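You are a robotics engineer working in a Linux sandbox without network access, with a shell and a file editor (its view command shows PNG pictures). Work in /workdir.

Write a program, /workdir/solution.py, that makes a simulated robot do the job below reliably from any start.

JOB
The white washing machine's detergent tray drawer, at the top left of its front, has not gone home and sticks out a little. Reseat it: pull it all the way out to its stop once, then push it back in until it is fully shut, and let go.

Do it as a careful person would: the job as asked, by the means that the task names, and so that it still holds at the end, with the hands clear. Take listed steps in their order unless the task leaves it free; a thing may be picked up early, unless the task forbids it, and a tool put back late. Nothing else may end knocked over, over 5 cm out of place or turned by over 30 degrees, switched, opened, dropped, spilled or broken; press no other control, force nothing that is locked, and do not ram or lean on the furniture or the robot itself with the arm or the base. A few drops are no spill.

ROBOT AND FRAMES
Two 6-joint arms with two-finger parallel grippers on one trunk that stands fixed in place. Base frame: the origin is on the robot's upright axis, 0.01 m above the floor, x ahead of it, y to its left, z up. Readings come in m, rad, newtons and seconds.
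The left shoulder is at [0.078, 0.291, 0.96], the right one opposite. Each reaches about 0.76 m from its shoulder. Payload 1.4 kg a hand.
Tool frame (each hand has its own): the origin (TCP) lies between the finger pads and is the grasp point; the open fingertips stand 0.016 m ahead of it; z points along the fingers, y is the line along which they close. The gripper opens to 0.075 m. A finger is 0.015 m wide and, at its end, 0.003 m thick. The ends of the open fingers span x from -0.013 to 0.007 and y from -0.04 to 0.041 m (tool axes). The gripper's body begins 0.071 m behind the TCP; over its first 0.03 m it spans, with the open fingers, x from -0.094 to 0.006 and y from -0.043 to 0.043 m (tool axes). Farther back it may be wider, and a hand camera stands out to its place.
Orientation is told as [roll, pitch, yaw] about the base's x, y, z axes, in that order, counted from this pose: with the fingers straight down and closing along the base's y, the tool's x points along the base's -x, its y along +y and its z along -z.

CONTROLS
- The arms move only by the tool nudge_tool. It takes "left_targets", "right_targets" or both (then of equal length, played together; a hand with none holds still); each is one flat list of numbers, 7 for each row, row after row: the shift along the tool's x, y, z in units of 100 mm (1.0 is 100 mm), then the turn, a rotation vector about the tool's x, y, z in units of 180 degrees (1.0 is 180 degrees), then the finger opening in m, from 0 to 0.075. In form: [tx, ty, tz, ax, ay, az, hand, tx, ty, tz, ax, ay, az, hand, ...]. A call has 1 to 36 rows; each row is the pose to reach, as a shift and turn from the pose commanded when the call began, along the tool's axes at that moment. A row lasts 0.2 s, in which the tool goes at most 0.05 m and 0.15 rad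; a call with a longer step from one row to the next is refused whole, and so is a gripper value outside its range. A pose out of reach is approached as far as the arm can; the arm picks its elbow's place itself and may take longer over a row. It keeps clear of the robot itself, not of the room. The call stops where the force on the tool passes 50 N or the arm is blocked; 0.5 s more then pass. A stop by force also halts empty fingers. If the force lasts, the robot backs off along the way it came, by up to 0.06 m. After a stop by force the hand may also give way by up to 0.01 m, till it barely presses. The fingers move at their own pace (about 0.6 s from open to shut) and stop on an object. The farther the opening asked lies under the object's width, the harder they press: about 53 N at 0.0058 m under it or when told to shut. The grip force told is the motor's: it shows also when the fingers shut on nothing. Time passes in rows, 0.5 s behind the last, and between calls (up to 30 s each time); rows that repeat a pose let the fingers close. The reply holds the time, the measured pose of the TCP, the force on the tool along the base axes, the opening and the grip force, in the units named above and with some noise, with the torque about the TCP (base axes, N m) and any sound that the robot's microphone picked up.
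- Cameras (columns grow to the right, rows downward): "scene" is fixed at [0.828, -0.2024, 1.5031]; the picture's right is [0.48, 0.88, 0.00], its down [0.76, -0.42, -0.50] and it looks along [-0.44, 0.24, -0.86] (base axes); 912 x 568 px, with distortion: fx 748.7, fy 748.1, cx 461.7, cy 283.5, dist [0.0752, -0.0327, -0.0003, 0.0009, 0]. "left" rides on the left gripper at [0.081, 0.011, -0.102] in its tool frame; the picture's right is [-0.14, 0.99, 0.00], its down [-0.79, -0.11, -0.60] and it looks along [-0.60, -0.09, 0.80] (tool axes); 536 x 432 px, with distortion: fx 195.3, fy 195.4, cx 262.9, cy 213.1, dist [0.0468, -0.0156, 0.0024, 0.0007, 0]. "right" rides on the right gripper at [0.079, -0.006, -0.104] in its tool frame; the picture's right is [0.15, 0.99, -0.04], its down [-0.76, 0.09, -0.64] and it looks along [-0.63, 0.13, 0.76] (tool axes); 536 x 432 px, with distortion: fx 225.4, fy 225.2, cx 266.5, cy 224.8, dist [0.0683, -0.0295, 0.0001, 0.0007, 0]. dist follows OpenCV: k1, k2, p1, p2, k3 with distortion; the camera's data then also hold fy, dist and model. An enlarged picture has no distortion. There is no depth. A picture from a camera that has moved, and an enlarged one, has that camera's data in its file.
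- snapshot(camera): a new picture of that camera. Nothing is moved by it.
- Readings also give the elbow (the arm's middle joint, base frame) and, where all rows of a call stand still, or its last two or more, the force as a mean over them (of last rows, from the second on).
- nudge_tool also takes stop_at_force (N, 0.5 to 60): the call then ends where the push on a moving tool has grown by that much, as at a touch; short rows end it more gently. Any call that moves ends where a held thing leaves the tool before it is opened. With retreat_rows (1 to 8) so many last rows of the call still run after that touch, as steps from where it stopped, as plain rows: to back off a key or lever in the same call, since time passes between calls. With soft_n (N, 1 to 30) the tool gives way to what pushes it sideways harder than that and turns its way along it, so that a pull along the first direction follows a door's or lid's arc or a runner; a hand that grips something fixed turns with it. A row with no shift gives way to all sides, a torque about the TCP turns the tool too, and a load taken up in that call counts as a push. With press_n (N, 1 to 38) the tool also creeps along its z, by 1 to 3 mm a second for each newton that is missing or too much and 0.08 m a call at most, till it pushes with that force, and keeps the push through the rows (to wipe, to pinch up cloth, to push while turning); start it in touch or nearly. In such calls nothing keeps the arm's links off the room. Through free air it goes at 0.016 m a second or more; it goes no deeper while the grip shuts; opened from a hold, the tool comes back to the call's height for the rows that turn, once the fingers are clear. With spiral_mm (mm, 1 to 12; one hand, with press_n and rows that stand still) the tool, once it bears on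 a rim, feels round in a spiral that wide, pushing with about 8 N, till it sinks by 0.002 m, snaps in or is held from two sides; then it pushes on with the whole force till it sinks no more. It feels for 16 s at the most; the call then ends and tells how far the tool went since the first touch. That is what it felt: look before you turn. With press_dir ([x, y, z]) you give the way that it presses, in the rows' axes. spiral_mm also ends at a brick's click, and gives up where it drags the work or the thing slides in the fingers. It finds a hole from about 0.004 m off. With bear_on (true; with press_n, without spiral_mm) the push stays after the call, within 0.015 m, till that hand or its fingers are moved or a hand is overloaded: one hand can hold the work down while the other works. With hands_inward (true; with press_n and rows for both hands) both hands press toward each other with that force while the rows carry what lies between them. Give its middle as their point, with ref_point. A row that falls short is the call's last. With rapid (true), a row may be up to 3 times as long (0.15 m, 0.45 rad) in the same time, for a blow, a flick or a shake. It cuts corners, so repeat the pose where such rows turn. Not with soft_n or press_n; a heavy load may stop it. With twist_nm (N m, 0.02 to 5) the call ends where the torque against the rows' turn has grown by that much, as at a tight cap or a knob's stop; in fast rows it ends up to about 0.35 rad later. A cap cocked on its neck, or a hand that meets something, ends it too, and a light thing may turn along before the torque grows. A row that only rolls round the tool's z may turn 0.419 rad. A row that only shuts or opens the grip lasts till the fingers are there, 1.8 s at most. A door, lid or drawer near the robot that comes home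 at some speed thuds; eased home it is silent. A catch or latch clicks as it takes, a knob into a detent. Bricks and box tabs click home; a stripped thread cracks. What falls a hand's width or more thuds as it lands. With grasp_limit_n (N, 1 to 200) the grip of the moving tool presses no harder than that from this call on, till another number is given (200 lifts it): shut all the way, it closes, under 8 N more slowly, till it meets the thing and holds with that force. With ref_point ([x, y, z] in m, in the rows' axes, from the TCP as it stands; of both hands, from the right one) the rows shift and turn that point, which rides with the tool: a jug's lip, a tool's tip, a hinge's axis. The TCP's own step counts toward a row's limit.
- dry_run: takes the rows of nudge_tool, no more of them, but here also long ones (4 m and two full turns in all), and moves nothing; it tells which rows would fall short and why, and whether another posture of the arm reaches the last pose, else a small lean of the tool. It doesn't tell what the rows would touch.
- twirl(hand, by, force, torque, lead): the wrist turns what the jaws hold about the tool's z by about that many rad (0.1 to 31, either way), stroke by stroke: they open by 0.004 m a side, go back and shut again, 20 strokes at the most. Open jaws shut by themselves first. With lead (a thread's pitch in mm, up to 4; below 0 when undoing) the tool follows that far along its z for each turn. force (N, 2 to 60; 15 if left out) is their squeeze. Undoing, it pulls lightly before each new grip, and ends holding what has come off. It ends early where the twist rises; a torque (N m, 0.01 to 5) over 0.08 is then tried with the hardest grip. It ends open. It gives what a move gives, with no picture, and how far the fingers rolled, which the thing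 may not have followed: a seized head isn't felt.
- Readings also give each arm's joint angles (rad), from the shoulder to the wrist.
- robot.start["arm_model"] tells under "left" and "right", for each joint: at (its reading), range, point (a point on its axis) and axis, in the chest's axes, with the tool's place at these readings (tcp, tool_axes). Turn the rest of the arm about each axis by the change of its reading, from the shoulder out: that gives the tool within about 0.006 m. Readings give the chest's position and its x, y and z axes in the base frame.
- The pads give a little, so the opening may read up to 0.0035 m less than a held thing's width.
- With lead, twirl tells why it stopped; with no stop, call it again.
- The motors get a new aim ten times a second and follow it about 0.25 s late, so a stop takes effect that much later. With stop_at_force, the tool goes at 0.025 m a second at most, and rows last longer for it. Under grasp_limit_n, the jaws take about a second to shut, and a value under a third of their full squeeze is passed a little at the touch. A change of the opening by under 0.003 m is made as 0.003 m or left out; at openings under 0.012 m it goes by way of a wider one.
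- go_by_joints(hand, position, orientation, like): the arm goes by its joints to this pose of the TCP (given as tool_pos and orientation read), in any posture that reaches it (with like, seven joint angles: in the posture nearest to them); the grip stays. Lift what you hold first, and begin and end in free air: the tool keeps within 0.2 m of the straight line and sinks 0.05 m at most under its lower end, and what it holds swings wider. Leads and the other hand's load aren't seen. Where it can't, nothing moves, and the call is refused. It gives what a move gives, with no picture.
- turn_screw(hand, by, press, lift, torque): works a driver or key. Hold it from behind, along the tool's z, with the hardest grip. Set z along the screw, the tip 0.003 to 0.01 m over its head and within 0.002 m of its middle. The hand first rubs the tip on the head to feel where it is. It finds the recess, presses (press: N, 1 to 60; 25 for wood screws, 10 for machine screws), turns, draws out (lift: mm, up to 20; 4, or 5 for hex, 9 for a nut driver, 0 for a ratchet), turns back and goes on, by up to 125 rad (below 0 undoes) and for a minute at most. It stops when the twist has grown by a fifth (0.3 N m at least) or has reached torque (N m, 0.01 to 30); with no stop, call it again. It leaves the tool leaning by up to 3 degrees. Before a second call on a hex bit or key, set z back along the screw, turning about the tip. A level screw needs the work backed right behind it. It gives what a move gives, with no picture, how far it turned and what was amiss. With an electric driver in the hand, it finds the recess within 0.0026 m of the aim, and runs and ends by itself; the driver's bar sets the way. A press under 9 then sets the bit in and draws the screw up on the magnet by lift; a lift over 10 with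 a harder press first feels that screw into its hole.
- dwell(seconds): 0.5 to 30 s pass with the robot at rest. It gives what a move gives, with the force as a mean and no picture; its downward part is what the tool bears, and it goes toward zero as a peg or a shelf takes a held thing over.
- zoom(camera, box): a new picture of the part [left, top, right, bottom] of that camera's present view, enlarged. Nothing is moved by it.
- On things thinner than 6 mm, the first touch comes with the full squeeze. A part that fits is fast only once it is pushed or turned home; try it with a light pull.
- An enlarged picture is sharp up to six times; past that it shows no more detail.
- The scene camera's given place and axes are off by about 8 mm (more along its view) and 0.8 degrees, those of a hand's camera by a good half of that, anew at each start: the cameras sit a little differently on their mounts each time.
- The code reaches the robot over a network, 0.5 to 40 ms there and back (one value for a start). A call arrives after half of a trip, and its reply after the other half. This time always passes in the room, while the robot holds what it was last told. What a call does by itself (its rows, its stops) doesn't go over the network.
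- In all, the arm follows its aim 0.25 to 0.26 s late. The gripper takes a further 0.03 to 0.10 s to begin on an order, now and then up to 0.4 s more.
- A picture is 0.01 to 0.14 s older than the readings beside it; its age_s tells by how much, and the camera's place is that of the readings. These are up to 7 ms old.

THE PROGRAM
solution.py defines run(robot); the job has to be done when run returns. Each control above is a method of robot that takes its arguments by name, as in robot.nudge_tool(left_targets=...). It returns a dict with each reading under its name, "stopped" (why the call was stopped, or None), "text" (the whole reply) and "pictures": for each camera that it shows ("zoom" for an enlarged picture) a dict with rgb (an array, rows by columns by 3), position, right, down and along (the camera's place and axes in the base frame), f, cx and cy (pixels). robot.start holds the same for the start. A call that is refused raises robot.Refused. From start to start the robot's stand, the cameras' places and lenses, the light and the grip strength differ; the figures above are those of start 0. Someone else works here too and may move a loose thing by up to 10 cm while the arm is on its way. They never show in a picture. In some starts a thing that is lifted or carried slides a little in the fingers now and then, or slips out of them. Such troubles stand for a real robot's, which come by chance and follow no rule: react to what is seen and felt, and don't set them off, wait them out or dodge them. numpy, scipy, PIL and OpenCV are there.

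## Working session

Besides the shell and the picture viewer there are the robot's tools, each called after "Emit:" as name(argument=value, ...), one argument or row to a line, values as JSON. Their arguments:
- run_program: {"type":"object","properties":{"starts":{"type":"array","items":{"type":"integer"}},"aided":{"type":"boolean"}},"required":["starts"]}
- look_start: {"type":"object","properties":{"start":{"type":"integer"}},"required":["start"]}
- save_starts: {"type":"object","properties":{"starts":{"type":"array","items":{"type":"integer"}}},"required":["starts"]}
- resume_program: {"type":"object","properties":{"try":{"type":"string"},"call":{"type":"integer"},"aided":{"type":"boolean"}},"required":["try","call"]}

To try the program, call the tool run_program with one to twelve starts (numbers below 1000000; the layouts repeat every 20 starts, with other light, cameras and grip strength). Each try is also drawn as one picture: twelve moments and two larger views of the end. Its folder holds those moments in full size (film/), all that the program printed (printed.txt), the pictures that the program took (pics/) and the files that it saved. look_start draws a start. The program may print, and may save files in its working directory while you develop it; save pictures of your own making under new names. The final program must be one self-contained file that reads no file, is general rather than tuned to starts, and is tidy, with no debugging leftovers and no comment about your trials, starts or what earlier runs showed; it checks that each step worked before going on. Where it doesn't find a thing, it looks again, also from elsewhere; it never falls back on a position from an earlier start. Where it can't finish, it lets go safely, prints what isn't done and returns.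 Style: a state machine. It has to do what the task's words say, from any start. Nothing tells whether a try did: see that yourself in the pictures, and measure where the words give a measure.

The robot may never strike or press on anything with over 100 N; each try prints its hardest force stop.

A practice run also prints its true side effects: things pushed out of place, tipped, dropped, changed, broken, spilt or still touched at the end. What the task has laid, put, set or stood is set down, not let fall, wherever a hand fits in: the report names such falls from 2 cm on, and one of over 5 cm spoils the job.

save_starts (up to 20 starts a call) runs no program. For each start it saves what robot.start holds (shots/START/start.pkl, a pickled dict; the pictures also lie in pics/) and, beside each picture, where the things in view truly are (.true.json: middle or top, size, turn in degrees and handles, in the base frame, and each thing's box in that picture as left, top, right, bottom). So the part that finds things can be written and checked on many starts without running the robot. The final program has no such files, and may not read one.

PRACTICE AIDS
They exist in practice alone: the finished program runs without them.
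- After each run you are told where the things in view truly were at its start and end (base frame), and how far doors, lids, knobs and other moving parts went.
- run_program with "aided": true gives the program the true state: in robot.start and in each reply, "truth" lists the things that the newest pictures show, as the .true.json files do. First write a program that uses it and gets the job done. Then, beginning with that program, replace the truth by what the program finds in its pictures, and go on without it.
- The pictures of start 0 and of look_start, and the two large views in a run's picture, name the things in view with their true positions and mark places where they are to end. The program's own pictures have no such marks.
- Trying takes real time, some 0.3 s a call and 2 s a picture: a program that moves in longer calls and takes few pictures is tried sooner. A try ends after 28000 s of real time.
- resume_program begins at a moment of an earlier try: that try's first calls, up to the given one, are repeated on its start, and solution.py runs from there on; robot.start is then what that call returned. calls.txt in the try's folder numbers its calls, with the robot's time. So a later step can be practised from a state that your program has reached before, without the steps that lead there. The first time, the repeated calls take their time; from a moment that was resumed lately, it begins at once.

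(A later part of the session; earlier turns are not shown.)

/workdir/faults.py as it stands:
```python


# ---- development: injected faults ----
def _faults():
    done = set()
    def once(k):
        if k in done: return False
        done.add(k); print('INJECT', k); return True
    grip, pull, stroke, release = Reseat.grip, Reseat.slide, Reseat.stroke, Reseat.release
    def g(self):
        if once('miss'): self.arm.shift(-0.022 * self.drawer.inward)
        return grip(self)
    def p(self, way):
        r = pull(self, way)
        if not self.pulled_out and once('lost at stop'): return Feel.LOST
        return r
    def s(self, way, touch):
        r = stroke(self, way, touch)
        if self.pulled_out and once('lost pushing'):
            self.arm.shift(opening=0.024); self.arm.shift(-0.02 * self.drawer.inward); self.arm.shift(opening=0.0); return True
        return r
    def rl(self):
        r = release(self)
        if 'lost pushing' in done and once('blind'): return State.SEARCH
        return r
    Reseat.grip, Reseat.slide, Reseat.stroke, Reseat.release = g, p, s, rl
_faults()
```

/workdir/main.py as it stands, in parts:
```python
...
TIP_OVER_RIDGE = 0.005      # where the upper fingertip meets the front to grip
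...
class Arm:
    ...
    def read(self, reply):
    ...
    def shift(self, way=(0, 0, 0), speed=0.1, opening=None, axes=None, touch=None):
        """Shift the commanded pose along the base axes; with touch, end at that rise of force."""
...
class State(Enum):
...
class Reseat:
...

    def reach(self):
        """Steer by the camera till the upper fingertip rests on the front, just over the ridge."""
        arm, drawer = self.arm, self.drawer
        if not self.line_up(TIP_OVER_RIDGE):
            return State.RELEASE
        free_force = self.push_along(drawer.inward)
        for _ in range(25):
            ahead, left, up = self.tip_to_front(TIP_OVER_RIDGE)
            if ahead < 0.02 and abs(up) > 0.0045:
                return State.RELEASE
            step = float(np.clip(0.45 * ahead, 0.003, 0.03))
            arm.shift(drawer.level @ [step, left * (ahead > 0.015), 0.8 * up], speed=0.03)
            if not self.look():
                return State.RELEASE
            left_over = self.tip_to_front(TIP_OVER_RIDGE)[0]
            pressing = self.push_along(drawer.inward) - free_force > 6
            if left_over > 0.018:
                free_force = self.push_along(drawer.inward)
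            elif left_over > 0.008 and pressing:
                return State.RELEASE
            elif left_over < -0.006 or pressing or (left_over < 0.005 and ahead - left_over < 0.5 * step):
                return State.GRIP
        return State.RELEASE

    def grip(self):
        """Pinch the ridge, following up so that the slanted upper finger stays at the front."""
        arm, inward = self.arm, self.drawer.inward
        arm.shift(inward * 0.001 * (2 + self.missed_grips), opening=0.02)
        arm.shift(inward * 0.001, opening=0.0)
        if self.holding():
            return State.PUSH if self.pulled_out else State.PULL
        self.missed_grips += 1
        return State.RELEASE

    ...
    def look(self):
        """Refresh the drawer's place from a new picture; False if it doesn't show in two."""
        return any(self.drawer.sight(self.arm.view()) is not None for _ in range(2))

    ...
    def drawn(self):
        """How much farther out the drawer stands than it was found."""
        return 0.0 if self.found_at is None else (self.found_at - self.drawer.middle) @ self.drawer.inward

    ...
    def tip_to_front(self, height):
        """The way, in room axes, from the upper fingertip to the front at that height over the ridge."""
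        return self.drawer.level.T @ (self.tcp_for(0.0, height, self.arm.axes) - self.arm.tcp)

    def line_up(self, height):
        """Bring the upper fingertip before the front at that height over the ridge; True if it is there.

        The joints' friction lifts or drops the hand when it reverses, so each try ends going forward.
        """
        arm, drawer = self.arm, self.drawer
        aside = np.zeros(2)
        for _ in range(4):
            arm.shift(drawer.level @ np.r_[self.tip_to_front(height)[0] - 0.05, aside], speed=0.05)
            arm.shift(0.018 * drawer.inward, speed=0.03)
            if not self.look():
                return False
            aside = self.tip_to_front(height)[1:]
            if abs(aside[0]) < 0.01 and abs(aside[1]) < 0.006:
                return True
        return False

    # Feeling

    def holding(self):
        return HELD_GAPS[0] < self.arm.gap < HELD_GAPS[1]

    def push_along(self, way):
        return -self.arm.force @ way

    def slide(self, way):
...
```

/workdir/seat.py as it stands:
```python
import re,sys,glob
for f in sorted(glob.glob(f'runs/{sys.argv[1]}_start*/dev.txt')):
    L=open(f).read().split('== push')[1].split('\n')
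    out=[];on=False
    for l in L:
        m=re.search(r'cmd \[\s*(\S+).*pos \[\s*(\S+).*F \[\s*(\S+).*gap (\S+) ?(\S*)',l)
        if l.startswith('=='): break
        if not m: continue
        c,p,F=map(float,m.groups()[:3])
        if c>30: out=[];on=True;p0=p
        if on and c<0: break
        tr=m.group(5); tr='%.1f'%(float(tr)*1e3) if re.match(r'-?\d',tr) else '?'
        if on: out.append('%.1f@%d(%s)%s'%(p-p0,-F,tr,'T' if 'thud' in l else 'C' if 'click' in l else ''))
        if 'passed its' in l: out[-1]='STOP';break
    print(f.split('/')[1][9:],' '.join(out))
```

Emit:
run_program(
  starts=[140,142,147,154,156],
  aided=true,
)

```text
start 140: the program ran to its end; ended at 170 s after 155 calls; force stops 0; side effects: none; picture: runs/015_start140/film.png
truly, at the start (base frame, m): detergent drawer middle [0.713, 0.022, 0.827], slid to 0.0216 (shut 0.0, open 0.162)
truly, at the end (base frame, m): detergent drawer middle [0.619, -0.081, 0.827], slid to 0.1612 (shut 0.0, open 0.162)
truly, parts that move: detergent drawer slides from 0 (shut) to 162 (open) mm: 21.6 at the start, 12.3 to 161.7 on the way, 161.2 at the end
INJECT miss
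INJECT lost at stop
Giving up: the step 'reach' failed again and again
Not done: the drawer has not been shut.

start 142: the program ran to its end; ended at 238 s after 187 calls; force stops 0; side effects: none; picture: runs/015_start142/film.png
truly, at the start (base frame, m): detergent drawer middle [0.57, 0.067, 0.823], slid to 0.0212 (shut 0.0, open 0.159); dish brush middle [0.568, 0.51, 0.959], turned -123.0 degrees; steel mixing bowl middle [0.58, 0.26, 0.994], turned -106.0 degrees; washing machine programme dial middle [0.71, -0.147, 0.829], turned to 0.0 degrees (shut 0.0, open 300.0)
truly, at the end (base frame, m): detergent drawer middle [0.586, 0.081, 0.823], slid to 0.0 (shut 0.0, open 0.159); dish brush middle [0.568, 0.51, 0.959], turned -123.0 degrees; washing machine programme dial middle [0.71, -0.147, 0.829], turned to 0.0 degrees (shut 0.0, open 300.0); steel mixing bowl middle [0.58, 0.26, 0.994], turned -106.0 degrees
truly, parts that move: detergent drawer slides from 0 (shut) to 159 (open) mm: 21.2 at the start, 0 to 158.9 on the way, 0 at the end; washing machine programme dial turns from 0 (shut) to 300 (open) degrees: 0 at the start, 0 to 0 on the way, 0 at the end; washing machine power key slides from 0 (shut) to 3 (open) mm: -0 at the start, -0 to -0 on the way, -0 at the end
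INJECT miss
INJECT lost at stop
The drawer met its stop after 0.144 m.
INJECT lost pushing
INJECT blind
The drawer is home, 0.022 m deeper than it was found.
Done: the drawer was pulled out to its stop and is shut.

start 147: the program ran to its end; ended at 182 s after 154 calls; force stops 0; side effects: none; picture: runs/015_start147/film.png
truly, at the start (base frame, m): detergent drawer middle [0.752, -0.003, 0.735], slid to 0.0191 (shut 0.0, open 0.143); dish brush middle [0.698, 0.345, 0.857], turned -152.0 degrees; steel mixing bowl middle [0.792, 0.174, 0.889], turned -94.0 degrees
truly, at the end (base frame, m): detergent drawer middle [0.672, -0.096, 0.735], slid to 0.1427 (shut 0.0, open 0.143); dish brush middle [0.698, 0.345, 0.857], turned -152.0 degrees; steel mixing bowl middle [0.792, 0.174, 0.889], turned -94.0 degrees
truly, parts that move: detergent drawer slides from 0 (shut) to 143 (open) mm: 19.1 at the start, 14.6 to 142.9 on the way, 142.7 at the end; washing machine programme dial turns from 0 (shut) to 300 (open) degrees: -0 at the start, -0 to -0 on the way, -0 at the end; right sink cupboard door turns from 0 (shut) to 88 (open) degrees: 0 at the start, 0 to 0 on the way, 0 at the end
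INJECT miss
INJECT lost at stop
Giving up: the step 'reach' failed again and again
Not done: the drawer has not been shut.

start 154: the program ran to its end; ended at 208 s after 170 calls; force stops 0; side effects: none; picture: runs/015_start154/film.png
truly, at the start (base frame, m): detergent drawer middle [0.655, 0.051, 0.836], slid to 0.0213 (shut 0.0, open 0.16); dish brush middle [0.573, 0.441, 0.973], turned -127.0 degrees
truly, at the end (base frame, m): detergent drawer middle [0.669, 0.067, 0.836], slid to 0.0 (shut 0.0, open 0.16); dish brush middle [0.573, 0.441, 0.973], turned -127.0 degrees; steel mixing bowl middle [0.71, 0.269, 1.008], turned -151.0 degrees; sponge middle [0.939, -0.098, 0.969]
truly, parts that move: detergent drawer slides from 0 (shut) to 160 (open) mm: 21.3 at the start, 0 to 159.8 on the way, 0 at the end; washing machine programme dial turns from 0 (shut) to 300 (open) degrees: 0 at the start, 0 to 0 on the way, 0 at the end
INJECT miss
INJECT lost at stop
INJECT lost pushing
INJECT blind
The drawer is home, 0.019 m deeper than it was found.
Done: the drawer was pulled out to its stop and is shut.

start 156: the program ran to its end; ended at 256 s after 196 calls; force stops 0; side effects: none; picture: runs/015_start156/film.png
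truly, at the start (base frame, m): detergent drawer middle [0.694, -0.096, 0.739], slid to 0.0191 (shut 0.0, open 0.144)
truly, at the end (base frame, m): detergent drawer middle [0.709, -0.084, 0.739], slid to 0.0 (shut 0.0, open 0.144); washing machine programme dial middle [0.805, -0.299, 0.744], turned to 0.0 degrees (shut 0.0, open 300.0); steel mixing bowl middle [0.8, 0.064, 0.893], turned 163.0 degrees; washing machine power key middle [0.901, -0.412, 0.719], slid to -0.0 (shut 0.0, open 0.003)
truly, parts that move: detergent drawer slides from 0 (shut) to 144 (open) mm: 19.1 at the start, -0 to 143.6 on the way, 0 at the end; washing machine programme dial turns from 0 (shut) to 300 (open) degrees: 0 at the start, 0 to 0 on the way, 0 at the end; washing machine power key slides from 0 (shut) to 3 (open) mm: -0 at the start, -0 to -0 on the way, -0 at the end; washing machine start key slides from 0 (shut) to 3 (open) mm: -0 at the start, -0 to -0 on the way, -0 at the end; right sink cupboard door turns from 0 (shut) to 88 (open) degrees: 0 at the start, 0 to 0 on the way, 0 at the end
INJECT miss
INJECT lost at stop
The drawer met its stop after 0.131 m.
INJECT lost pushing
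INJECT blind
The drawer is home, 0.018 m deeper than it was found.
Done: the drawer was pulled out to its stop and is shut.
```

```bash
cd /workdir && for s in 140 142 147 154 156; do grep -E '^==' runs/015_start$s/dev.txt | tr '\n' ' ' | sed 's/== //g'; echo; done; for s in 140 147; do echo "## $s"; awk '/== pull/{p=1} p' runs/015_start$s/dev.txt | awk '/== reach/{p=1} p' | head -26 | cut -c1-150; done;  echo "## 142"; awk '/== pull/{p=1} p' runs/015_start142/dev.txt | awk '/== reach/{p=1} p' | head -22 | cut -c1-150
```

```text
search survey reach grip release reach grip pull release reach release reach release reach release reach release reach release reach release reach release withdraw 
search search survey reach grip release reach grip pull release reach grip pull push release search search search search search search search survey reach grip push release check withdraw 
search survey reach grip release reach grip pull release reach release reach release reach release reach release reach release reach release reach release withdraw 
search survey reach grip release reach grip pull release reach release reach grip push release search survey reach grip push release check withdraw 
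search survey reach grip release reach release reach release reach grip pull release reach grip pull push release search search search survey reach grip push release check withdraw 
## 140
== reach
  t 103.9 cmd [1.2 0.  0. ] pos [-218.8    0.4  -71.2] F [ 1.1 -0.5 -3. ] gap 27.6 0.1615   
  t 105.5 cmd [18.  0.  0.] pos [-200.8   -0.1  -64.7] F [-2.7  0.6 -1.4] gap 27.6 0.1615   
     look True tip [34.5  0.8 -0.3] drawn 140.4
  t 107.1 cmd [15.5  0.8 -0.2] pos [-184.5   -1.2  -60.6] F [-2.4  0.8  1.3] gap 27.6 0.1615   
     look True tip [17.9  1.2 -4.7] drawn 140.8
== release
  t 108.9 cmd [-27.1  -0.    0. ] pos [-211.1    0.6  -70. ] F [ 2.1  0.2 -2.7] gap 27.6 0.1615   
  t 110.0 cmd [0. 0. 0.] pos [-211.1    0.6  -70. ] F [ 1.5 -0.9 -3.4] gap 27.6 0.1615   
     look True tip [43.5 -0.9  5.7] drawn 141.6
== reach
  t 111.2 cmd [-6.5  0.   0. ] pos [-216.9    0.6  -70.4] F [ 1.7 -0.3 -2.5] gap 27.6 0.1615   
  t 112.8 cmd [18.  0.  0.] pos [-200.7    0.4  -64.5] F [-1.  -0.4 -1.8] gap 27.6 0.1615   
     look True tip [34.   0.2 -0.6] drawn 140.7
  t 114.4 cmd [15.3  0.2 -0.5] pos [-184.3   -0.9  -60. ] F [-2.1  0.1  0.7] gap 27.6 0.1615   
     look True tip [17.8  1.  -5.4] drawn 140.7
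== release
  t 116.2 cmd [-27.2   0.    0. ] pos [-210.7    1.4  -69.6] F [ 1.3 -1.3 -2.6] gap 27.6 0.1615   
  t 117.3 cmd [0. 0. 0.] pos [-210.7    1.4  -69.6] F [ 1.5 -0.2 -3.4] gap 27.6 0.1615   
     look True tip [43.  -1.9  5.6] drawn 141.7
== reach
  t 118.6 cmd [-7.  0.  0.] pos [-218.2    2.   -71. ] F [ 2.3  0.1 -3.4] gap 27.6 0.1615   
  t 120.1 cmd [18.  0.  0.] pos [-201.6    0.8  -64.5] F [-1.1  0.9 -1.2] gap 27.6 0.1615   
     look True tip [35.1  0.1 -0.4] drawn 140.6
  t 121.7 cmd [15.8  0.1 -0.3] pos [-184.8   -0.3  -60.8] F [-2.1  0.3  0.9] gap 27.6 0.1615   
     look True tip [18.3  0.5 -4.5] drawn 140.8
## 147
== reach
  t 130.7 cmd [ 1.1 -0.   0. ] pos [-203.2   -3.4  -56.8] F [ 2.3 -0.5 -4.3] gap 28.0 0.1427   
  t 132.2 cmd [18. -0.  0.] pos [-187.2   -4.1  -50.5] F [-0.9  0.5 -0.2] gap 28.0 0.1427   
     look True tip [36.3  2.6  0.1] drawn 124.0
  t 133.8 cmd [16.3  2.6  0.1] pos [-168.5   -4.5  -44.5] F [-1.8  0.3  1.4] gap 28.0 0.1427   
     look True tip [17.3  2.3 -6.3] drawn 124.3
== release
  t 135.5 cmd [-27.7  -0.    0. ] pos [-197.5    0.5  -56.5] F [ 1.3 -1.3 -4.5] gap 28.0 0.1427   
  t 136.6 cmd [0. 0. 0.] pos [-197.5    0.5  -56.5] F [ 2.6 -0.7 -3.5] gap 28.0 0.1427   
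     look True tip [45.5 -4.   7. ] drawn 125.1
== reach
  t 137.8 cmd [-4.5  0.   0. ] pos [-201.9   -0.9  -55.8] F [ 2.9 -0.5 -3.5] gap 28.0 0.1427   
  t 139.3 cmd [18. -0.  0.] pos [-185.3   -2.2  -49.4] F [-1.5  0.4 -0.8] gap 28.0 0.1427   
     look True tip [34.3  0.7 -0.7] drawn 124.0
  t 140.8 cmd [15.4  0.7 -0.6] pos [-167.    -4.7  -42. ] F [-1.2  0.1  1.4] gap 28.0 0.1427   
     look True tip [15.8  2.4 -8.7] drawn 124.4
== release
  t 142.6 cmd [-29.2   0.    0. ] pos [-196.2   -0.4  -54.4] F [ 2.4 -0.1 -3.6] gap 28.0 0.1427   
  t 143.7 cmd [0. 0. 0.] pos [-196.2   -0.4  -54.4] F [ 2.  -1.3 -4.3] gap 28.0 0.1427   
     look True tip [43.7 -3.3  4.6] drawn 125.6
== reach
  t 144.9 cmd [-6.3  0.   0. ] pos [-202.9    0.1  -55.8] F [ 2.1 -0.7 -4.1] gap 28.0 0.1427   
  t 146.6 cmd [18. -0.  0.] pos [-187.6   -1.6  -49.3] F [-0.6  0.6 -0.7] gap 28.0 0.1427   
     look True tip [36.6  0.  -1.2] drawn 124.1
  t 148.1 cmd [16.5  0.  -1. ] pos [-167.8   -4.4  -41.8] F [-2.3  0.7  2.3] gap 28.0 0.1427   
     look True tip [16.8  2.  -9.4] drawn 124.0
## 142
== reach
  t 105.4 cmd [-0.2 -0.   0. ] pos [-198.    12.5  -53.5] F [0.2 0.4 2.7] gap 27.6 0.1587   
  t 107.0 cmd [18.  0.  0.] pos [-182.1   11.8  -55.5] F [-1.  -0.6 -0.7] gap 27.6 0.1587   
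     look True tip [34.3  2.6 -1.6] drawn 137.5
  t 108.5 cmd [15.5  2.6 -1.3] pos [-165.7   13.   -54.1] F [-1.8 -1.3  2.6] gap 27.6 0.1587   
     look True tip [18.   0.9 -3.1] drawn 137.4
  t 109.9 cmd [ 8.1  0.9 -2.5] pos [-157.1   12.9  -54.7] F [-0.7 -1.4  2.8] gap 27.6 0.1587   
     look True tip [ 9.1  0.8 -2.7] drawn 137.6
  t 111.0 cmd [ 4.1  0.  -2.1] pos [-153.8   13.7  -57. ] F [-0.8 -1.1  1.1] gap 27.6 0.1587   
     look True tip [ 6.  -0.1 -0.3] drawn 137.5
  t 112.2 cmd [ 3.   0.  -0.3] pos [-151.4   14.5  -57.8] F [-1.7 -0.9  1.6] gap 27.6 0.1587   
     look True tip [ 3.5 -1.1  0.5] drawn 137.7
  t 113.3 cmd [3.  0.  0.4] pos [-150.1   14.7  -59. ] F [-3.1  0.1  2.9] gap 27.6 0.1585   
     look True tip [ 2.8 -1.3  1.7] drawn 137.0
== grip
  t 114.5 cmd [3. 0. 0.] pos [-147.    14.3  -57. ] F [-3.8  0.2  1.6] gap 20.7 0.1572   
  t 115.6 cmd [ 1. -0.  0.] pos [-144.2   14.4  -55.5] F [-2.6 -0.5  0.4] gap 15.9 0.1553   
== pull
  t 117.5 cmd [-3. -0.  0.] pos [-144.2   14.6  -55.5] F [-1.  -0.6  0.3] gap 15.9 0.1552   
  t 119.4 cmd [-3. -0.  0.] pos [-144.6   14.2  -55.5] F [ 2.5 -0.3 -0.8] gap 15.9 0.1552   
  t 121.3 cmd [-3. -0.  0.] pos [-145.8   14.1  -55.4] F [ 3.8 -1.5  0.5] gap 15.9 0.1567   
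  t 123.2 cmd [-3. -0.  0.] pos [-148.2   14.4  -55.3] F [ 4.7 -1.2  0. ] gap 15.9 0.1589   
```

```bash
cd /workdir && python - <<'EOF'
s = open('/workdir/main.py').read()
def rep(a, b):
    global s
    assert s.count(a) == 1, a
    s = s.replace(a, b)
def between(a, b, new):
    global s
    i, j = s.index(a), s.index(b)
    assert s.count(a) == 1 and s.count(b) == 1 and i < j
    s = s[:i] + new + s[j:]
between('    def line_up(self, height):', '    # Feeling', '')
between('    def reach(self):', '    def grip(self):', '''    def reach(self):
        """Steer by the camera till the upper fingertip rests on the front, just over the ridge."""
        arm, drawer = self.arm, self.drawer
        free_force = self.push_along(drawer.inward)
        for _ in range(40):
            ahead, left, up = self.tip_to_front(TIP_OVER_RIDGE)
            if ahead < 0.012 and abs(up) > 0.006:
                return State.RELEASE
            # The joints' friction lifts the hand as it advances, so the height is set right first.
            step = np.clip(0.4 * ahead, 0.003, 0.008) if abs(up) < max(0.003, ahead - 0.022) else 0.002
            arm.shift(drawer.level @ [step, left * (ahead > 0.015), 0.7 * up], speed=0.03)
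            if not self.look():
                return State.RELEASE
            left_over = self.tip_to_front(TIP_OVER_RIDGE)[0]
            pressing = self.push_along(drawer.inward) - free_force > 6
            if left_over > 0.018:
                free_force = max(self.push_along(drawer.inward), 2)
            elif left_over > 0.008 and pressing:
                return State.RELEASE
            elif left_over < -0.006 or pressing or (left_over < 0.005 and ahead - left_over < 0.5 * step):
                return State.GRIP
        return State.RELEASE

''')
open('/workdir/main.py', 'w').write(s)
EOF
cat main.py devlog.py faults.py > solution.py && python -c "import solution"
python - <<'EOF'
import glob,re
# where contact was declared, and how far the drawer was pushed in before pulling
for f in sorted(glob.glob('/workdir/runs/01[1-4]_*/dev.txt')):
    t=open(f).read()
    r=t.split('== reach')[1].split('== grip')[0]
    a=re.findall(r'tip \[\s*(\S+)\s+\S+\s+(\S+?)\s*\] drawn (\S+)',r)
    tips=re.findall(r'tips (\d+) (\[.*?\])',t)[-1]
    print(f.split('/')[3], ' '.join('%s/%s'%(x[0],x[2]) for x in a[-3:]), 'up',a[-1][1], tips)
EOF
```

```text
011_start100 2.5/0.2 0.6/-0.5 1./-3.7 up -0.2 ('4', '[ 2.7 -4.1 16.7]')
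011_start101 4.8/0.2 2./0.1 2./-2.2 up -0.1 ('4', '[ 3.5 -4.8 16.9]')
011_start102 2.9/-0.1 1./-0.4 0.9/-2.0 up 1. ('3', '[ 4.2 -3.4 15.8]')
011_start103 4.9/0.8 2./0.8 1.2/0.3 up 0.4 ('2', '[-5.7  0.9 20.7]')
011_start104 4.5/0.6 2.3/0.5 2.6/-0.6 up 1.2 ('4', '[ 4.5 -1.3 20.8]')
011_start105 5.3/0.9 2.2/1.0 1.6/-0.2 up 0.4 ('4', '[ 3.5 -1.6 12.5]')
011_start106 5.6/0.2 3./0.3 2.7/-0.9 up 0.4 ('2', '[ 5.1 -0.4 22.1]')
011_start107 9.4/0.5 5.3/0.5 3.8/0.3 up 0.7 ('4', '[-0.2  1.1 21.2]')
011_start108 4.9/0.8 2.2/0.9 1.6/0.3 up 0.1 ('2', '[1.2 1.3 9.8]')
011_start109 5.1/0.3 1.7/0.5 1.4/-1.2 up -0.4 ('4', '[ 2.7 -1.2 18.8]')
012_start106 5./0.2 2.3/0.5 2.2/-0.0 up 1. ('1', '[ 5.2 -0.5 22.1]')
012_start107 5.3/0.6 2.9/0.7 3./-1.4 up 2.5 ('3', '[-0.8  1.1 21.9]')
012_start108 2./0.3 0.5/0.4 0.9/-1.5 up 0.7 ('3', '[1.1 1.3 9.6]')
012_start110 2.7/0.0 0.7/0.1 1./-2.7 up 0.4 ('4', '[ 3.3 -0.3 16.9]')
012_start111 5.1/0.4 1.9/0.4 1.8/-0.8 up 0.8 ('4', '[ 1.   4.  23.2]')
012_start112 4.9/0.4 3.1/0.0 3.1/-1.7 up 0.7 ('3', '[-0.4  0.4 22.4]')
012_start113 2.8/0.2 1.2/-0.1 1.1/-2.4 up -0.5 ('4', '[-0.8 -1.9 26.2]')
012_start114 5.5/-0.0 1.5/0.4 1.3/-0.6 up -0.7 ('4', '[ 4.3 -1.8 18.2]')
012_start115 5./0.6 2.4/0.6 2./-1.0 up 0.9 ('4', '[ 4.1  0.7 22.9]')
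012_start116 4.8/0.6 2.1/0.6 2.4/-0.5 up 0.6 ('4', '[ 4.2 -2.8 18.4]')
012_start117 2.6/0.2 -0.1/-0.2 -0./-2.8 up -0.5 ('3', '[ 7.4  4.7 15.5]')
012_start118 2.3/0.3 0.3/0.0 0.2/-1.4 up 1.1 ('4', '[-2.8  0.2 16.8]')
013_start107 4.9/0.6 3.4/0.3 3.5/-1.2 up 2.1 ('4', '[-0.3  1.2 21.2]')
013_start112 10.1/0.6 4.7/0.8 4.5/0.1 up 1. ('3', '[-0.5  0.1 21.3]')
013_start115 5.3/0.3 2.3/0.4 2./-1.4 up 0.3 ('4', '[ 4.3  0.8 22.8]')
013_start118 2.9/0.3 0.9/-0.1 0.9/-2.7 up 1.4 ('4', '[-2.8  0.1 16.1]')
013_start119 5.3/0.3 2.3/0.1 1./-1.0 up -0.6 ('2', '[-2.   6.9 20.4]')
013_start120 4.8/0.2 2.3/0.2 1.1/-0.3 up -0.6 ('3', '[ 4.5 -0.1 16.8]')
013_start121 4.8/0.2 2.2/0.3 1.1/-0.5 up -0.1 ('3', '[-3.9  0.8 23.3]')
013_start122 2.4/0.1 0.7/-0.4 -0.8/-0.7 up 0.4 ('4', '[ 4.5 -5.5 17.6]')
013_start123 5.7/0.3 2.5/0.4 2.2/-1.1 up 0.1 ('4', '[ 4.8 -1.  13.2]')
013_start127 6.7/-0.0 3./0.2 1.6/-1.0 up 0.5 ('3', '[ 6.   3.8 19.2]')
013_start129 3.8/0.3 1.1/0.1 0.8/-2.2 up -0.4 ('1', '[-3.5  1.2 23.9]')
013_start131 2.2/0.2 0.6/-0.3 0.6/-3.4 up 0.2 ('2', '[-3.5 -1.8 22.4]')
014_start115 4.1/0.5 2.1/0.4 2.2/-1.3 up 1.2 ('4', '[ 4.4  0.6 22.5]')
014_start119 5.1/0.2 1.8/0.4 0.9/-1.0 up -0.2 ('2', '[-1.9  6.9 20.4]')
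014_start120 2.9/0.3 0.9/-0.0 0.6/-3.7 up -0.3 ('3', '[ 4.4 -0.  16.9]')
014_start123 5.2/0.0 1.9/0.2 1.6/-1.3 up 0.4 ('3', '[ 5.  -1.  12.9]')
014_start127 5.8/0.7 3.3/0.6 2.9/-2.1 up 0.1 ('3', '[ 6.7  3.6 18.7]')
014_start131 2.2/0.5 0.6/-0.2 0.6/-2.9 up 0.3 ('2', '[-3.6 -1.8 22.5]')
014_start147 31.4/-0.2 17.2/0.2 47.4/1.0 up 24.9 ('3', '[-0.1  5.7 26.6]')
014_start167 4.9/0.6 2.2/0.7 1.6/-1.3 up 0.3 ('4', '[-0.8 -0.6 17.8]')
```

Emit:
run_program(
  starts=[140,147,162,163,171],
  aided=true,
)

```text
start 140: the program ran to its end; ended at 276 s after 210 calls; force stops 1, the hardest at 50 N; side effects: none; picture: runs/016_start140/film.png
truly, at the start (base frame, m): detergent drawer middle [0.713, 0.022, 0.827], slid to 0.0216 (shut 0.0, open 0.162)
truly, at the end (base frame, m): detergent drawer middle [0.728, 0.038, 0.827], slid to 0.0001 (shut 0.0, open 0.162); steel mixing bowl middle [0.717, 0.213, 1.001], turned -143.0 degrees
truly, parts that move: detergent drawer slides from 0 (shut) to 162 (open) mm: 21.6 at the start, -0 to 161.7 on the way, 0.1 at the end
INJECT miss
INJECT lost at stop
The drawer met its stop after 0.148 m.
INJECT lost pushing
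INJECT blind
The drawer is home, 0.021 m deeper than it was found.
Done: the drawer was pulled out to its stop and is shut.

start 147: the program ran to its end; ended at 231 s after 184 calls; force stops 1, the hardest at 50 N; side effects: none; picture: runs/016_start147/film.png
truly, at the start (base frame, m): detergent drawer middle [0.752, -0.003, 0.735], slid to 0.0191 (shut 0.0, open 0.143); dish brush middle [0.698, 0.345, 0.857], turned -152.0 degrees; steel mixing bowl middle [0.792, 0.174, 0.889], turned -94.0 degrees
truly, at the end (base frame, m): detergent drawer middle [0.765, 0.012, 0.735], slid to 0.0 (shut 0.0, open 0.143); dish brush middle [0.698, 0.345, 0.857], turned -152.0 degrees; steel mixing bowl middle [0.792, 0.174, 0.889], turned -94.0 degrees
truly, parts that move: detergent drawer slides from 0 (shut) to 143 (open) mm: 19.1 at the start, -0 to 142.9 on the way, 0 at the end; washing machine programme dial turns from 0 (shut) to 300 (open) degrees: -0 at the start, -0 to -0 on the way, -0 at the end; right sink cupboard door turns from 0 (shut) to 88 (open) degrees: 0 at the start, 0 to 0 on the way, 0 at the end
INJECT miss
INJECT lost at stop
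The drawer met its stop after 0.130 m.
INJECT lost pushing
INJECT blind
The drawer is home, 0.018 m deeper than it was found.
Done: the drawer was pulled out to its stop and is shut.

start 162: the program ran to its end; ended at 234 s after 211 calls; force stops 0; side effects: none; picture: runs/016_start162/film.png
truly, at the start (base frame, m): detergent drawer middle [0.57, 0.067, 0.823], slid to 0.0212 (shut 0.0, open 0.159); dish brush middle [0.568, 0.51, 0.959], turned -123.0 degrees; steel mixing bowl middle [0.58, 0.26, 0.994], turned -106.0 degrees; washing machine programme dial middle [0.71, -0.147, 0.829], turned to 0.0 degrees (shut 0.0, open 300.0)
truly, at the end (base frame, m): detergent drawer middle [0.586, 0.081, 0.823], slid to 0.0001 (shut 0.0, open 0.159); dish brush middle [0.568, 0.51, 0.959], turned -123.0 degrees; washing machine programme dial middle [0.71, -0.147, 0.829], turned to 0.0 degrees (shut 0.0, open 300.0); steel mixing bowl middle [0.58, 0.26, 0.994], turned -106.0 degrees
truly, parts that move: detergent drawer slides from 0 (shut) to 159 (open) mm: 21.2 at the start, -0 to 158.9 on the way, 0.1 at the end; washing machine programme dial turns from 0 (shut) to 300 (open) degrees: 0 at the start, 0 to 0 on the way, 0 at the end
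INJECT miss
INJECT lost at stop
INJECT lost pushing
INJECT blind
The drawer is home, 0.021 m deeper than it was found.
Done: the drawer was pulled out to its stop and is shut.

start 163: the program ran to its end; ended at 262 s after 214 calls; force stops 1, the hardest at 50 N; side effects: none; picture: runs/016_start163/film.png
truly, at the start (base frame, m): detergent drawer middle [0.714, -0.006, 0.727], slid to 0.0188 (shut 0.0, open 0.141); dish brush middle [0.645, 0.335, 0.848], turned -148.0 degrees; steel mixing bowl middle [0.759, 0.228, 0.879], turned -102.0 degrees; right sink cupboard door middle [0.48, 0.233, 0.441], turned to 0.0 degrees (shut 0.0, open 88.0)
truly, at the end (base frame, m): detergent drawer middle [0.726, 0.008, 0.727], slid to 0.0 (shut 0.0, open 0.141); dish brush middle [0.645, 0.335, 0.848], turned -148.0 degrees; steel mixing bowl middle [0.759, 0.228, 0.879], turned -102.0 degrees; right sink cupboard door middle [0.48, 0.233, 0.441], turned to 0.0 degrees (shut 0.0, open 88.0)
truly, parts that move: detergent drawer slides from 0 (shut) to 141 (open) mm: 18.8 at the start, -0 to 141.3 on the way, 0 at the end; right sink cupboard door turns from 0 (shut) to 88 (open) degrees: 0 at the start, 0 to 0 on the way, 0 at the end
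INJECT miss
INJECT lost at stop
The drawer met its stop after 0.130 m.
INJECT lost pushing
INJECT blind
The drawer is home, 0.018 m deeper than it was found.
Done: the drawer was pulled out to its stop and is shut.

start 171: the program ran to its end; ended at 252 s after 203 calls; force stops 0; side effects: none; picture: runs/016_start171/film.png
truly, at the start (base frame, m): detergent drawer middle [0.733, -0.08, 0.8], slid to 0.0207 (shut 0.0, open 0.155)
truly, at the end (base frame, m): detergent drawer middle [0.749, -0.067, 0.8], slid to 0.0 (shut 0.0, open 0.155); steel mixing bowl middle [0.804, 0.115, 0.967], turned -131.0 degrees; sponge middle [0.996, -0.239, 0.929]
truly, parts that move: detergent drawer slides from 0 (shut) to 155 (open) mm: 20.7 at the start, -0 to 155.3 on the way, 0 at the end
INJECT miss
INJECT lost at stop
The drawer met its stop after 0.140 m.
INJECT lost pushing
INJECT blind
The drawer is home, 0.020 m deeper than it was found.
Done: the drawer was pulled out to its stop and is shut.
```

```bash
cd /workdir && for f in runs/016_*/dev.txt; do grep -E '^==' $f | tr '\n' ' ' | sed 's/== //g'; echo; done; python - <<'EOF'
s = open('/workdir/main.py').read()
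def rep(a, b):
    global s
    assert s.count(a) == 1, a
    s = s.replace(a, b)
rep('''        free_force = self.push_along(drawer.inward)
        for _ in range(40):
''', '''        free_force, free_place = self.push_along(drawer.inward), self.drawn()
        for _ in range(40):
''')
rep('''            pressing = self.push_along(drawer.inward) - free_force > 6
            if left_over > 0.018:
                free_force = max(self.push_along(drawer.inward), 2)
            elif left_over > 0.008 and pressing:
                return State.RELEASE
            elif left_over < -0.006 or pressing or (left_over < 0.005 and ahead - left_over < 0.5 * step):
                return State.GRIP
''', '''            if left_over > 0.018:
                free_force, free_place = max(self.push_along(drawer.inward), 2), self.drawn()
            elif self.push_along(drawer.inward) > free_force + 6 or self.drawn() < free_place - 0.003:
                return State.GRIP if left_over < 0.009 else State.RELEASE
            elif left_over < -0.006 or (left_over < 0.005 and ahead - left_over < 0.5 * step):
                return State.GRIP
''')
open('/workdir/main.py', 'w').write(s)
EOF
cat main.py devlog.py > solution.py && python -c "import solution"
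cat > summ.py <<'EOF'
import glob,re,sys
for f in sorted(sum((glob.glob(f'/workdir/runs/{a}_start*/dev.txt') for a in sys.argv[1:]),[])):
    t=open(f).read()
    st=''.join({'search':'S','survey':'V','reach':'R','grip':'G','pull':'<','push':'>','release':'L','check':'C','withdraw':'W'}[x] for x in re.findall(r'^== (\w+)',t,re.M))
    try:
        r=t.split('== grip')[0]
        a=re.findall(r'tip \[\s*(\S+)\s+\S+\s+(\S+?)\s*\] drawn (\S+)',r)[-1]
        tips=re.findall(r'tips (\d+)',t)[-1]; L=float(re.findall(r'L (\S+) head',t)[-1])
        p=t.split('== pull')[1].split('==')[0]
        g=re.findall(r'gap (\S+)',p); F=[float(x) for x in re.findall(r'F \[\s*(\S+)',p)]
        d=re.findall(r'drawn (\S+)',t)[-2:]
        print(f.split('/')[3][9:].ljust(6),st.ljust(14),'tips',tips,'touch',a,'gap',g[0],g[-1],'Fpull',max(F),'end',d,'expected %.1f'%(-L/0.554*0.1333),'blind',t.count('look False'),'short',t.count('SHORT'))
    except Exception as e: print(f,st,'??',e)
EOF
```

```text
search survey reach grip release reach grip pull release reach grip pull push release search search search survey reach grip push release check withdraw 
search survey reach grip release reach grip pull release reach grip pull push release search search search survey reach grip push release check withdraw 
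search search survey reach grip release reach grip pull release reach release reach grip push release search search search search search search search survey reach grip push release check withdraw 
search survey reach grip release reach release reach grip pull release reach grip pull push release search search search survey reach grip push release check withdraw 
search survey reach grip release reach grip pull release reach grip pull push release search search search survey reach grip push release check withdraw 
```

Emit:
run_program(
  starts=[200,201,202,203,204,205,206,207,208,209,210,211],
  aided=true,
)

```text
start 200: the program ran to its end; ended at 133 s after 75 calls; force stops 0; side effects: none; picture: runs/017_start200/film.png
truly, at the start (base frame, m): detergent drawer middle [0.713, 0.022, 0.827], slid to 0.0216 (shut 0.0, open 0.162)
truly, at the end (base frame, m): detergent drawer middle [0.728, 0.038, 0.827], slid to 0.0001 (shut 0.0, open 0.162); steel mixing bowl middle [0.717, 0.213, 1.001], turned -143.0 degrees
truly, parts that move: detergent drawer slides from 0 (shut) to 162 (open) mm: 21.6 at the start, -0 to 161.7 on the way, 0.1 at the end; washing machine programme dial turns from 0 (shut) to 300 (open) degrees: 0 at the start, 0 to 0 on the way, 0 at the end
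The drawer met its stop after 0.145 m.
The drawer is home, 0.020 m deeper than it was found.
Done: the drawer was pulled out to its stop and is shut.

start 201: the program ran to its end; ended at 136 s after 81 calls; force stops 0; side effects: none; picture: runs/017_start201/film.png
truly, at the start (base frame, m): detergent drawer middle [0.714, -0.064, 0.733], slid to 0.019 (shut 0.0, open 0.143)
truly, at the end (base frame, m): detergent drawer middle [0.728, -0.051, 0.733], slid to 0.0 (shut 0.0, open 0.143); steel mixing bowl middle [0.787, 0.121, 0.886], turned -128.0 degrees
truly, parts that move: detergent drawer slides from 0 (shut) to 143 (open) mm: 19 at the start, 0 to 142.6 on the way, 0 at the end; right sink cupboard door turns from 0 (shut) to 88 (open) degrees: 0 at the start, 0 to 0 on the way, 0 at the end
The drawer met its stop after 0.131 m.
The drawer is home, 0.018 m deeper than it was found.
Done: the drawer was pulled out to its stop and is shut.

start 202: the program ran to its end; ended at 135 s after 81 calls; force stops 0; side effects: none; picture: runs/017_start202/film.png
truly, at the start (base frame, m): detergent drawer middle [0.57, 0.067, 0.823], slid to 0.0212 (shut 0.0, open 0.159); dish brush middle [0.568, 0.51, 0.959], turned -123.0 degrees; steel mixing bowl middle [0.58, 0.26, 0.994], turned -106.0 degrees; washing machine programme dial middle [0.71, -0.147, 0.829], turned to 0.0 degrees (shut 0.0, open 300.0)
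truly, at the end (base frame, m): detergent drawer middle [0.586, 0.081, 0.823], slid to 0.0001 (shut 0.0, open 0.159); dish brush middle [0.568, 0.51, 0.959], turned -123.0 degrees; washing machine programme dial middle [0.71, -0.147, 0.829], turned to 0.0 degrees (shut 0.0, open 300.0); steel mixing bowl middle [0.58, 0.26, 0.994], turned -106.0 degrees
truly, parts that move: detergent drawer slides from 0 (shut) to 159 (open) mm: 21.2 at the start, -0 to 158.9 on the way, 0.1 at the end; washing machine programme dial turns from 0 (shut) to 300 (open) degrees: 0 at the start, 0 to 0 on the way, 0 at the end
The drawer met its stop after 0.142 m.
The drawer is home, 0.021 m deeper than it was found.
Done: the drawer was pulled out to its stop and is shut.

start 203: the program ran to its end; ended at 126 s after 75 calls; force stops 1, the hardest at 50 N; side effects: none; picture: runs/017_start203/film.png
truly, at the start (base frame, m): detergent drawer middle [0.714, -0.006, 0.727], slid to 0.0188 (shut 0.0, open 0.141)
truly, at the end (base frame, m): detergent drawer middle [0.726, 0.008, 0.727], slid to 0.0 (shut 0.0, open 0.141); washing machine programme dial middle [0.86, -0.18, 0.732], turned to -0.0 degrees (shut 0.0, open 300.0); steel mixing bowl middle [0.759, 0.228, 0.879], turned -102.0 degrees
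truly, parts that move: detergent drawer slides from 0 (shut) to 141 (open) mm: 18.8 at the start, -0 to 141.3 on the way, 0 at the end; washing machine programme dial turns from 0 (shut) to 300 (open) degrees: -0 at the start, -0 to -0 on the way, -0 at the end; right sink cupboard door turns from 0 (shut) to 88 (open) degrees: 0 at the start, 0 to 0 on the way, 0 at the end
The drawer met its stop after 0.130 m.
The drawer is home, 0.019 m deeper than it was found.
Done: the drawer was pulled out to its stop and is shut.

start 204: the program ran to its end; ended at 135 s after 80 calls; force stops 0; side effects: none; picture: runs/017_start204/film.png
truly, at the start (base frame, m): detergent drawer middle [0.682, -0.064, 0.734], slid to 0.0189 (shut 0.0, open 0.142)
truly, at the end (base frame, m): 
truly, parts that move: detergent drawer slides from 0 (shut) to 142 (open) mm: 18.9 at the start, 18.9 to 18.9 on the way, 18.9 at the end; washing machine programme dial turns from 0 (shut) to 300 (open) degrees: -0 at the start, -0 to -0 on the way, -0 at the end
The drawer met its stop after 0.129 m.
The drawer is home, 0.019 m deeper than it was found.
Done: the drawer was pulled out to its stop and is shut.

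start 205: the program ran to its end; ended at 120 s after 72 calls; force stops 0; side effects: none; picture: runs/017_start205/film.png
truly, at the start (base frame, m): detergent drawer middle [0.719, 0.024, 0.73], slid to 0.019 (shut 0.0, open 0.142); dish brush middle [0.661, 0.444, 0.851], turned -131.0 degrees; kitchen tap spout middle [0.627, 0.683, 1.134], turned to 0.0 degrees (shut 0.0, open 60.0); kitchen tap lever middle [0.716, 0.683, 0.903], turned to -0.0 degrees (shut 0.0, open 40.0); sink plug middle [0.463, 0.903, 0.85], turned -129.0 degrees
truly, at the end (base frame, m): 
truly, parts that move: detergent drawer slides from 0 (shut) to 142 (open) mm: 19 at the start, 19 to 142.4 on the way, 138.1 at the end; kitchen tap spout turns from 0 (shut) to 60 (open) degrees: 0 at the start, 0 to 0 on the way, 0 at the end; kitchen tap lever turns from 0 (shut) to 40 (open) degrees: -0 at the start, -0 to -0 on the way, -0 at the end; washing machine programme dial turns from 0 (shut) to 300 (open) degrees: -0 at the start, -0 to -0 on the way, -0 at the end
The drawer met its stop after 0.129 m.
The drawer is home, 0.018 m deeper than it was found.
Done: the drawer was pulled out to its stop and is shut.

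start 206: the program ran to its end; ended at 129 s after 75 calls; force stops 0; side effects: none; picture: runs/017_start206/film.png
truly, at the start (base frame, m): detergent drawer middle [0.696, 0.066, 0.816], slid to 0.021 (shut 0.0, open 0.158); dish brush middle [0.628, 0.503, 0.95], turned -123.0 degrees
truly, at the end (base frame, m): 
truly, parts that move: detergent drawer slides from 0 (shut) to 158 (open) mm: 21 at the start, 21 to 21 on the way, 21 at the end
The drawer met its stop after 0.142 m.
The drawer is home, 0.020 m deeper than it was found.
Done: the drawer was pulled out to its stop and is shut.

start 207: the program ran to its end; ended at 122 s after 72 calls; force stops 0; side effects: none; picture: runs/017_start207/film.png
truly, at the start (base frame, m): detergent drawer middle [0.752, -0.003, 0.735], slid to 0.0191 (shut 0.0, open 0.143); dish brush middle [0.698, 0.345, 0.857], turned -152.0 degrees; steel mixing bowl middle [0.792, 0.174, 0.889], turned -94.0 degrees; right sink cupboard door middle [0.516, 0.239, 0.446], turned to 0.0 degrees (shut 0.0, open 88.0)
truly, at the end (base frame, m): detergent drawer middle [0.765, 0.012, 0.735], slid to 0.0 (shut 0.0, open 0.143); dish brush middle [0.698, 0.345, 0.857], turned -152.0 degrees; steel mixing bowl middle [0.792, 0.174, 0.889], turned -94.0 degrees; right sink cupboard door middle [0.516, 0.239, 0.446], turned to 0.0 degrees (shut 0.0, open 88.0)
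truly, parts that move: detergent drawer slides from 0 (shut) to 143 (open) mm: 19.1 at the start, -0 to 142.9 on the way, 0 at the end; right sink cupboard door turns from 0 (shut) to 88 (open) degrees: 0 at the start, 0 to 0 on the way, 0 at the end; washing machine programme dial turns from 0 (shut) to 300 (open) degrees: 0 at the start, 0 to 0 on the way, 0 at the end
The drawer met its stop after 0.130 m.
The drawer is home, 0.017 m deeper than it was found.
Done: the drawer was pulled out to its stop and is shut.

start 208: the program ran to its end; ended at 138 s after 82 calls; force stops 0; side effects: none; picture: runs/017_start208/film.png
truly, at the start (base frame, m): detergent drawer middle [0.682, -0.012, 0.809], slid to 0.0207 (shut 0.0, open 0.156)
truly, at the end (base frame, m): detergent drawer middle [0.697, 0.003, 0.809], slid to 0.0 (shut 0.0, open 0.156)
truly, parts that move: detergent drawer slides from 0 (shut) to 156 (open) mm: 20.7 at the start, 0 to 155.5 on the way, 0 at the end; washing machine programme dial turns from 0 (shut) to 300 (open) degrees: 0 at the start, 0 to 0 on the way, 0 at the end
The drawer met its stop after 0.141 m.
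The drawer is home, 0.020 m deeper than it was found.
Done: the drawer was pulled out to its stop and is shut.

start 209: the program ran to its end; ended at 129 s after 75 calls; force stops 0; side effects: none; picture: runs/017_start209/film.png
truly, at the start (base frame, m): detergent drawer middle [0.72, -0.024, 0.815], slid to 0.0212 (shut 0.0, open 0.159)
truly, at the end (base frame, m): detergent drawer middle [0.735, -0.009, 0.815], slid to 0.0001 (shut 0.0, open 0.159); washing machine programme dial middle [0.874, -0.228, 0.821], turned to 0.0 degrees (shut 0.0, open 300.0)
truly, parts that move: detergent drawer slides from 0 (shut) to 159 (open) mm: 21.2 at the start, 0 to 158.8 on the way, 0.1 at the end; washing machine programme dial turns from 0 (shut) to 300 (open) degrees: 0 at the start, 0 to 0 on the way, 0 at the end
The drawer met its stop after 0.144 m.
The drawer is home, 0.020 m deeper than it was found.
Done: the drawer was pulled out to its stop and is shut.

start 210: the program ran to its end; ended at 136 s after 80 calls; force stops 0; side effects: none; picture: runs/017_start210/film.png
truly, at the start (base frame, m): detergent drawer middle [0.674, 0.032, 0.832], slid to 0.0214 (shut 0.0, open 0.161); steel mixing bowl middle [0.709, 0.25, 1.005], turned -105.0 degrees
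truly, at the end (base frame, m): detergent drawer middle [0.688, 0.048, 0.832], slid to 0.0 (shut 0.0, open 0.161); steel mixing bowl middle [0.709, 0.25, 1.005], turned -105.0 degrees
truly, parts that move: detergent drawer slides from 0 (shut) to 161 (open) mm: 21.4 at the start, -0 to 160.5 on the way, 0 at the end; washing machine programme dial turns from 0 (shut) to 300 (open) degrees: 0 at the start, 0 to 0 on the way, 0 at the end
The drawer met its stop after 0.145 m.
The drawer is home, 0.021 m deeper than it was found.
Done: the drawer was pulled out to its stop and is shut.

start 211: the program ran to its end; ended at 135 s after 80 calls; force stops 1, the hardest at 50 N; side effects: none; picture: runs/017_start211/film.png
truly, at the start (base frame, m): detergent drawer middle [0.733, -0.08, 0.8], slid to 0.0207 (shut 0.0, open 0.155)
truly, at the end (base frame, m): detergent drawer middle [0.749, -0.067, 0.8], slid to 0.0 (shut 0.0, open 0.155); steel mixing bowl middle [0.804, 0.115, 0.967], turned -131.0 degrees; washing machine power key middle [0.966, -0.416, 0.779], slid to -0.0 (shut 0.0, open 0.003)
truly, parts that move: detergent drawer slides from 0 (shut) to 155 (open) mm: 20.7 at the start, -0 to 155.3 on the way, 0 at the end; washing machine power key slides from 0 (shut) to 3 (open) mm: -0 at the start, -0 to -0 on the way, -0 at the end
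The drawer met its stop after 0.141 m.
The drawer is home, 0.020 m deeper than it was found.
Done: the drawer was pulled out to its stop and is shut.
```

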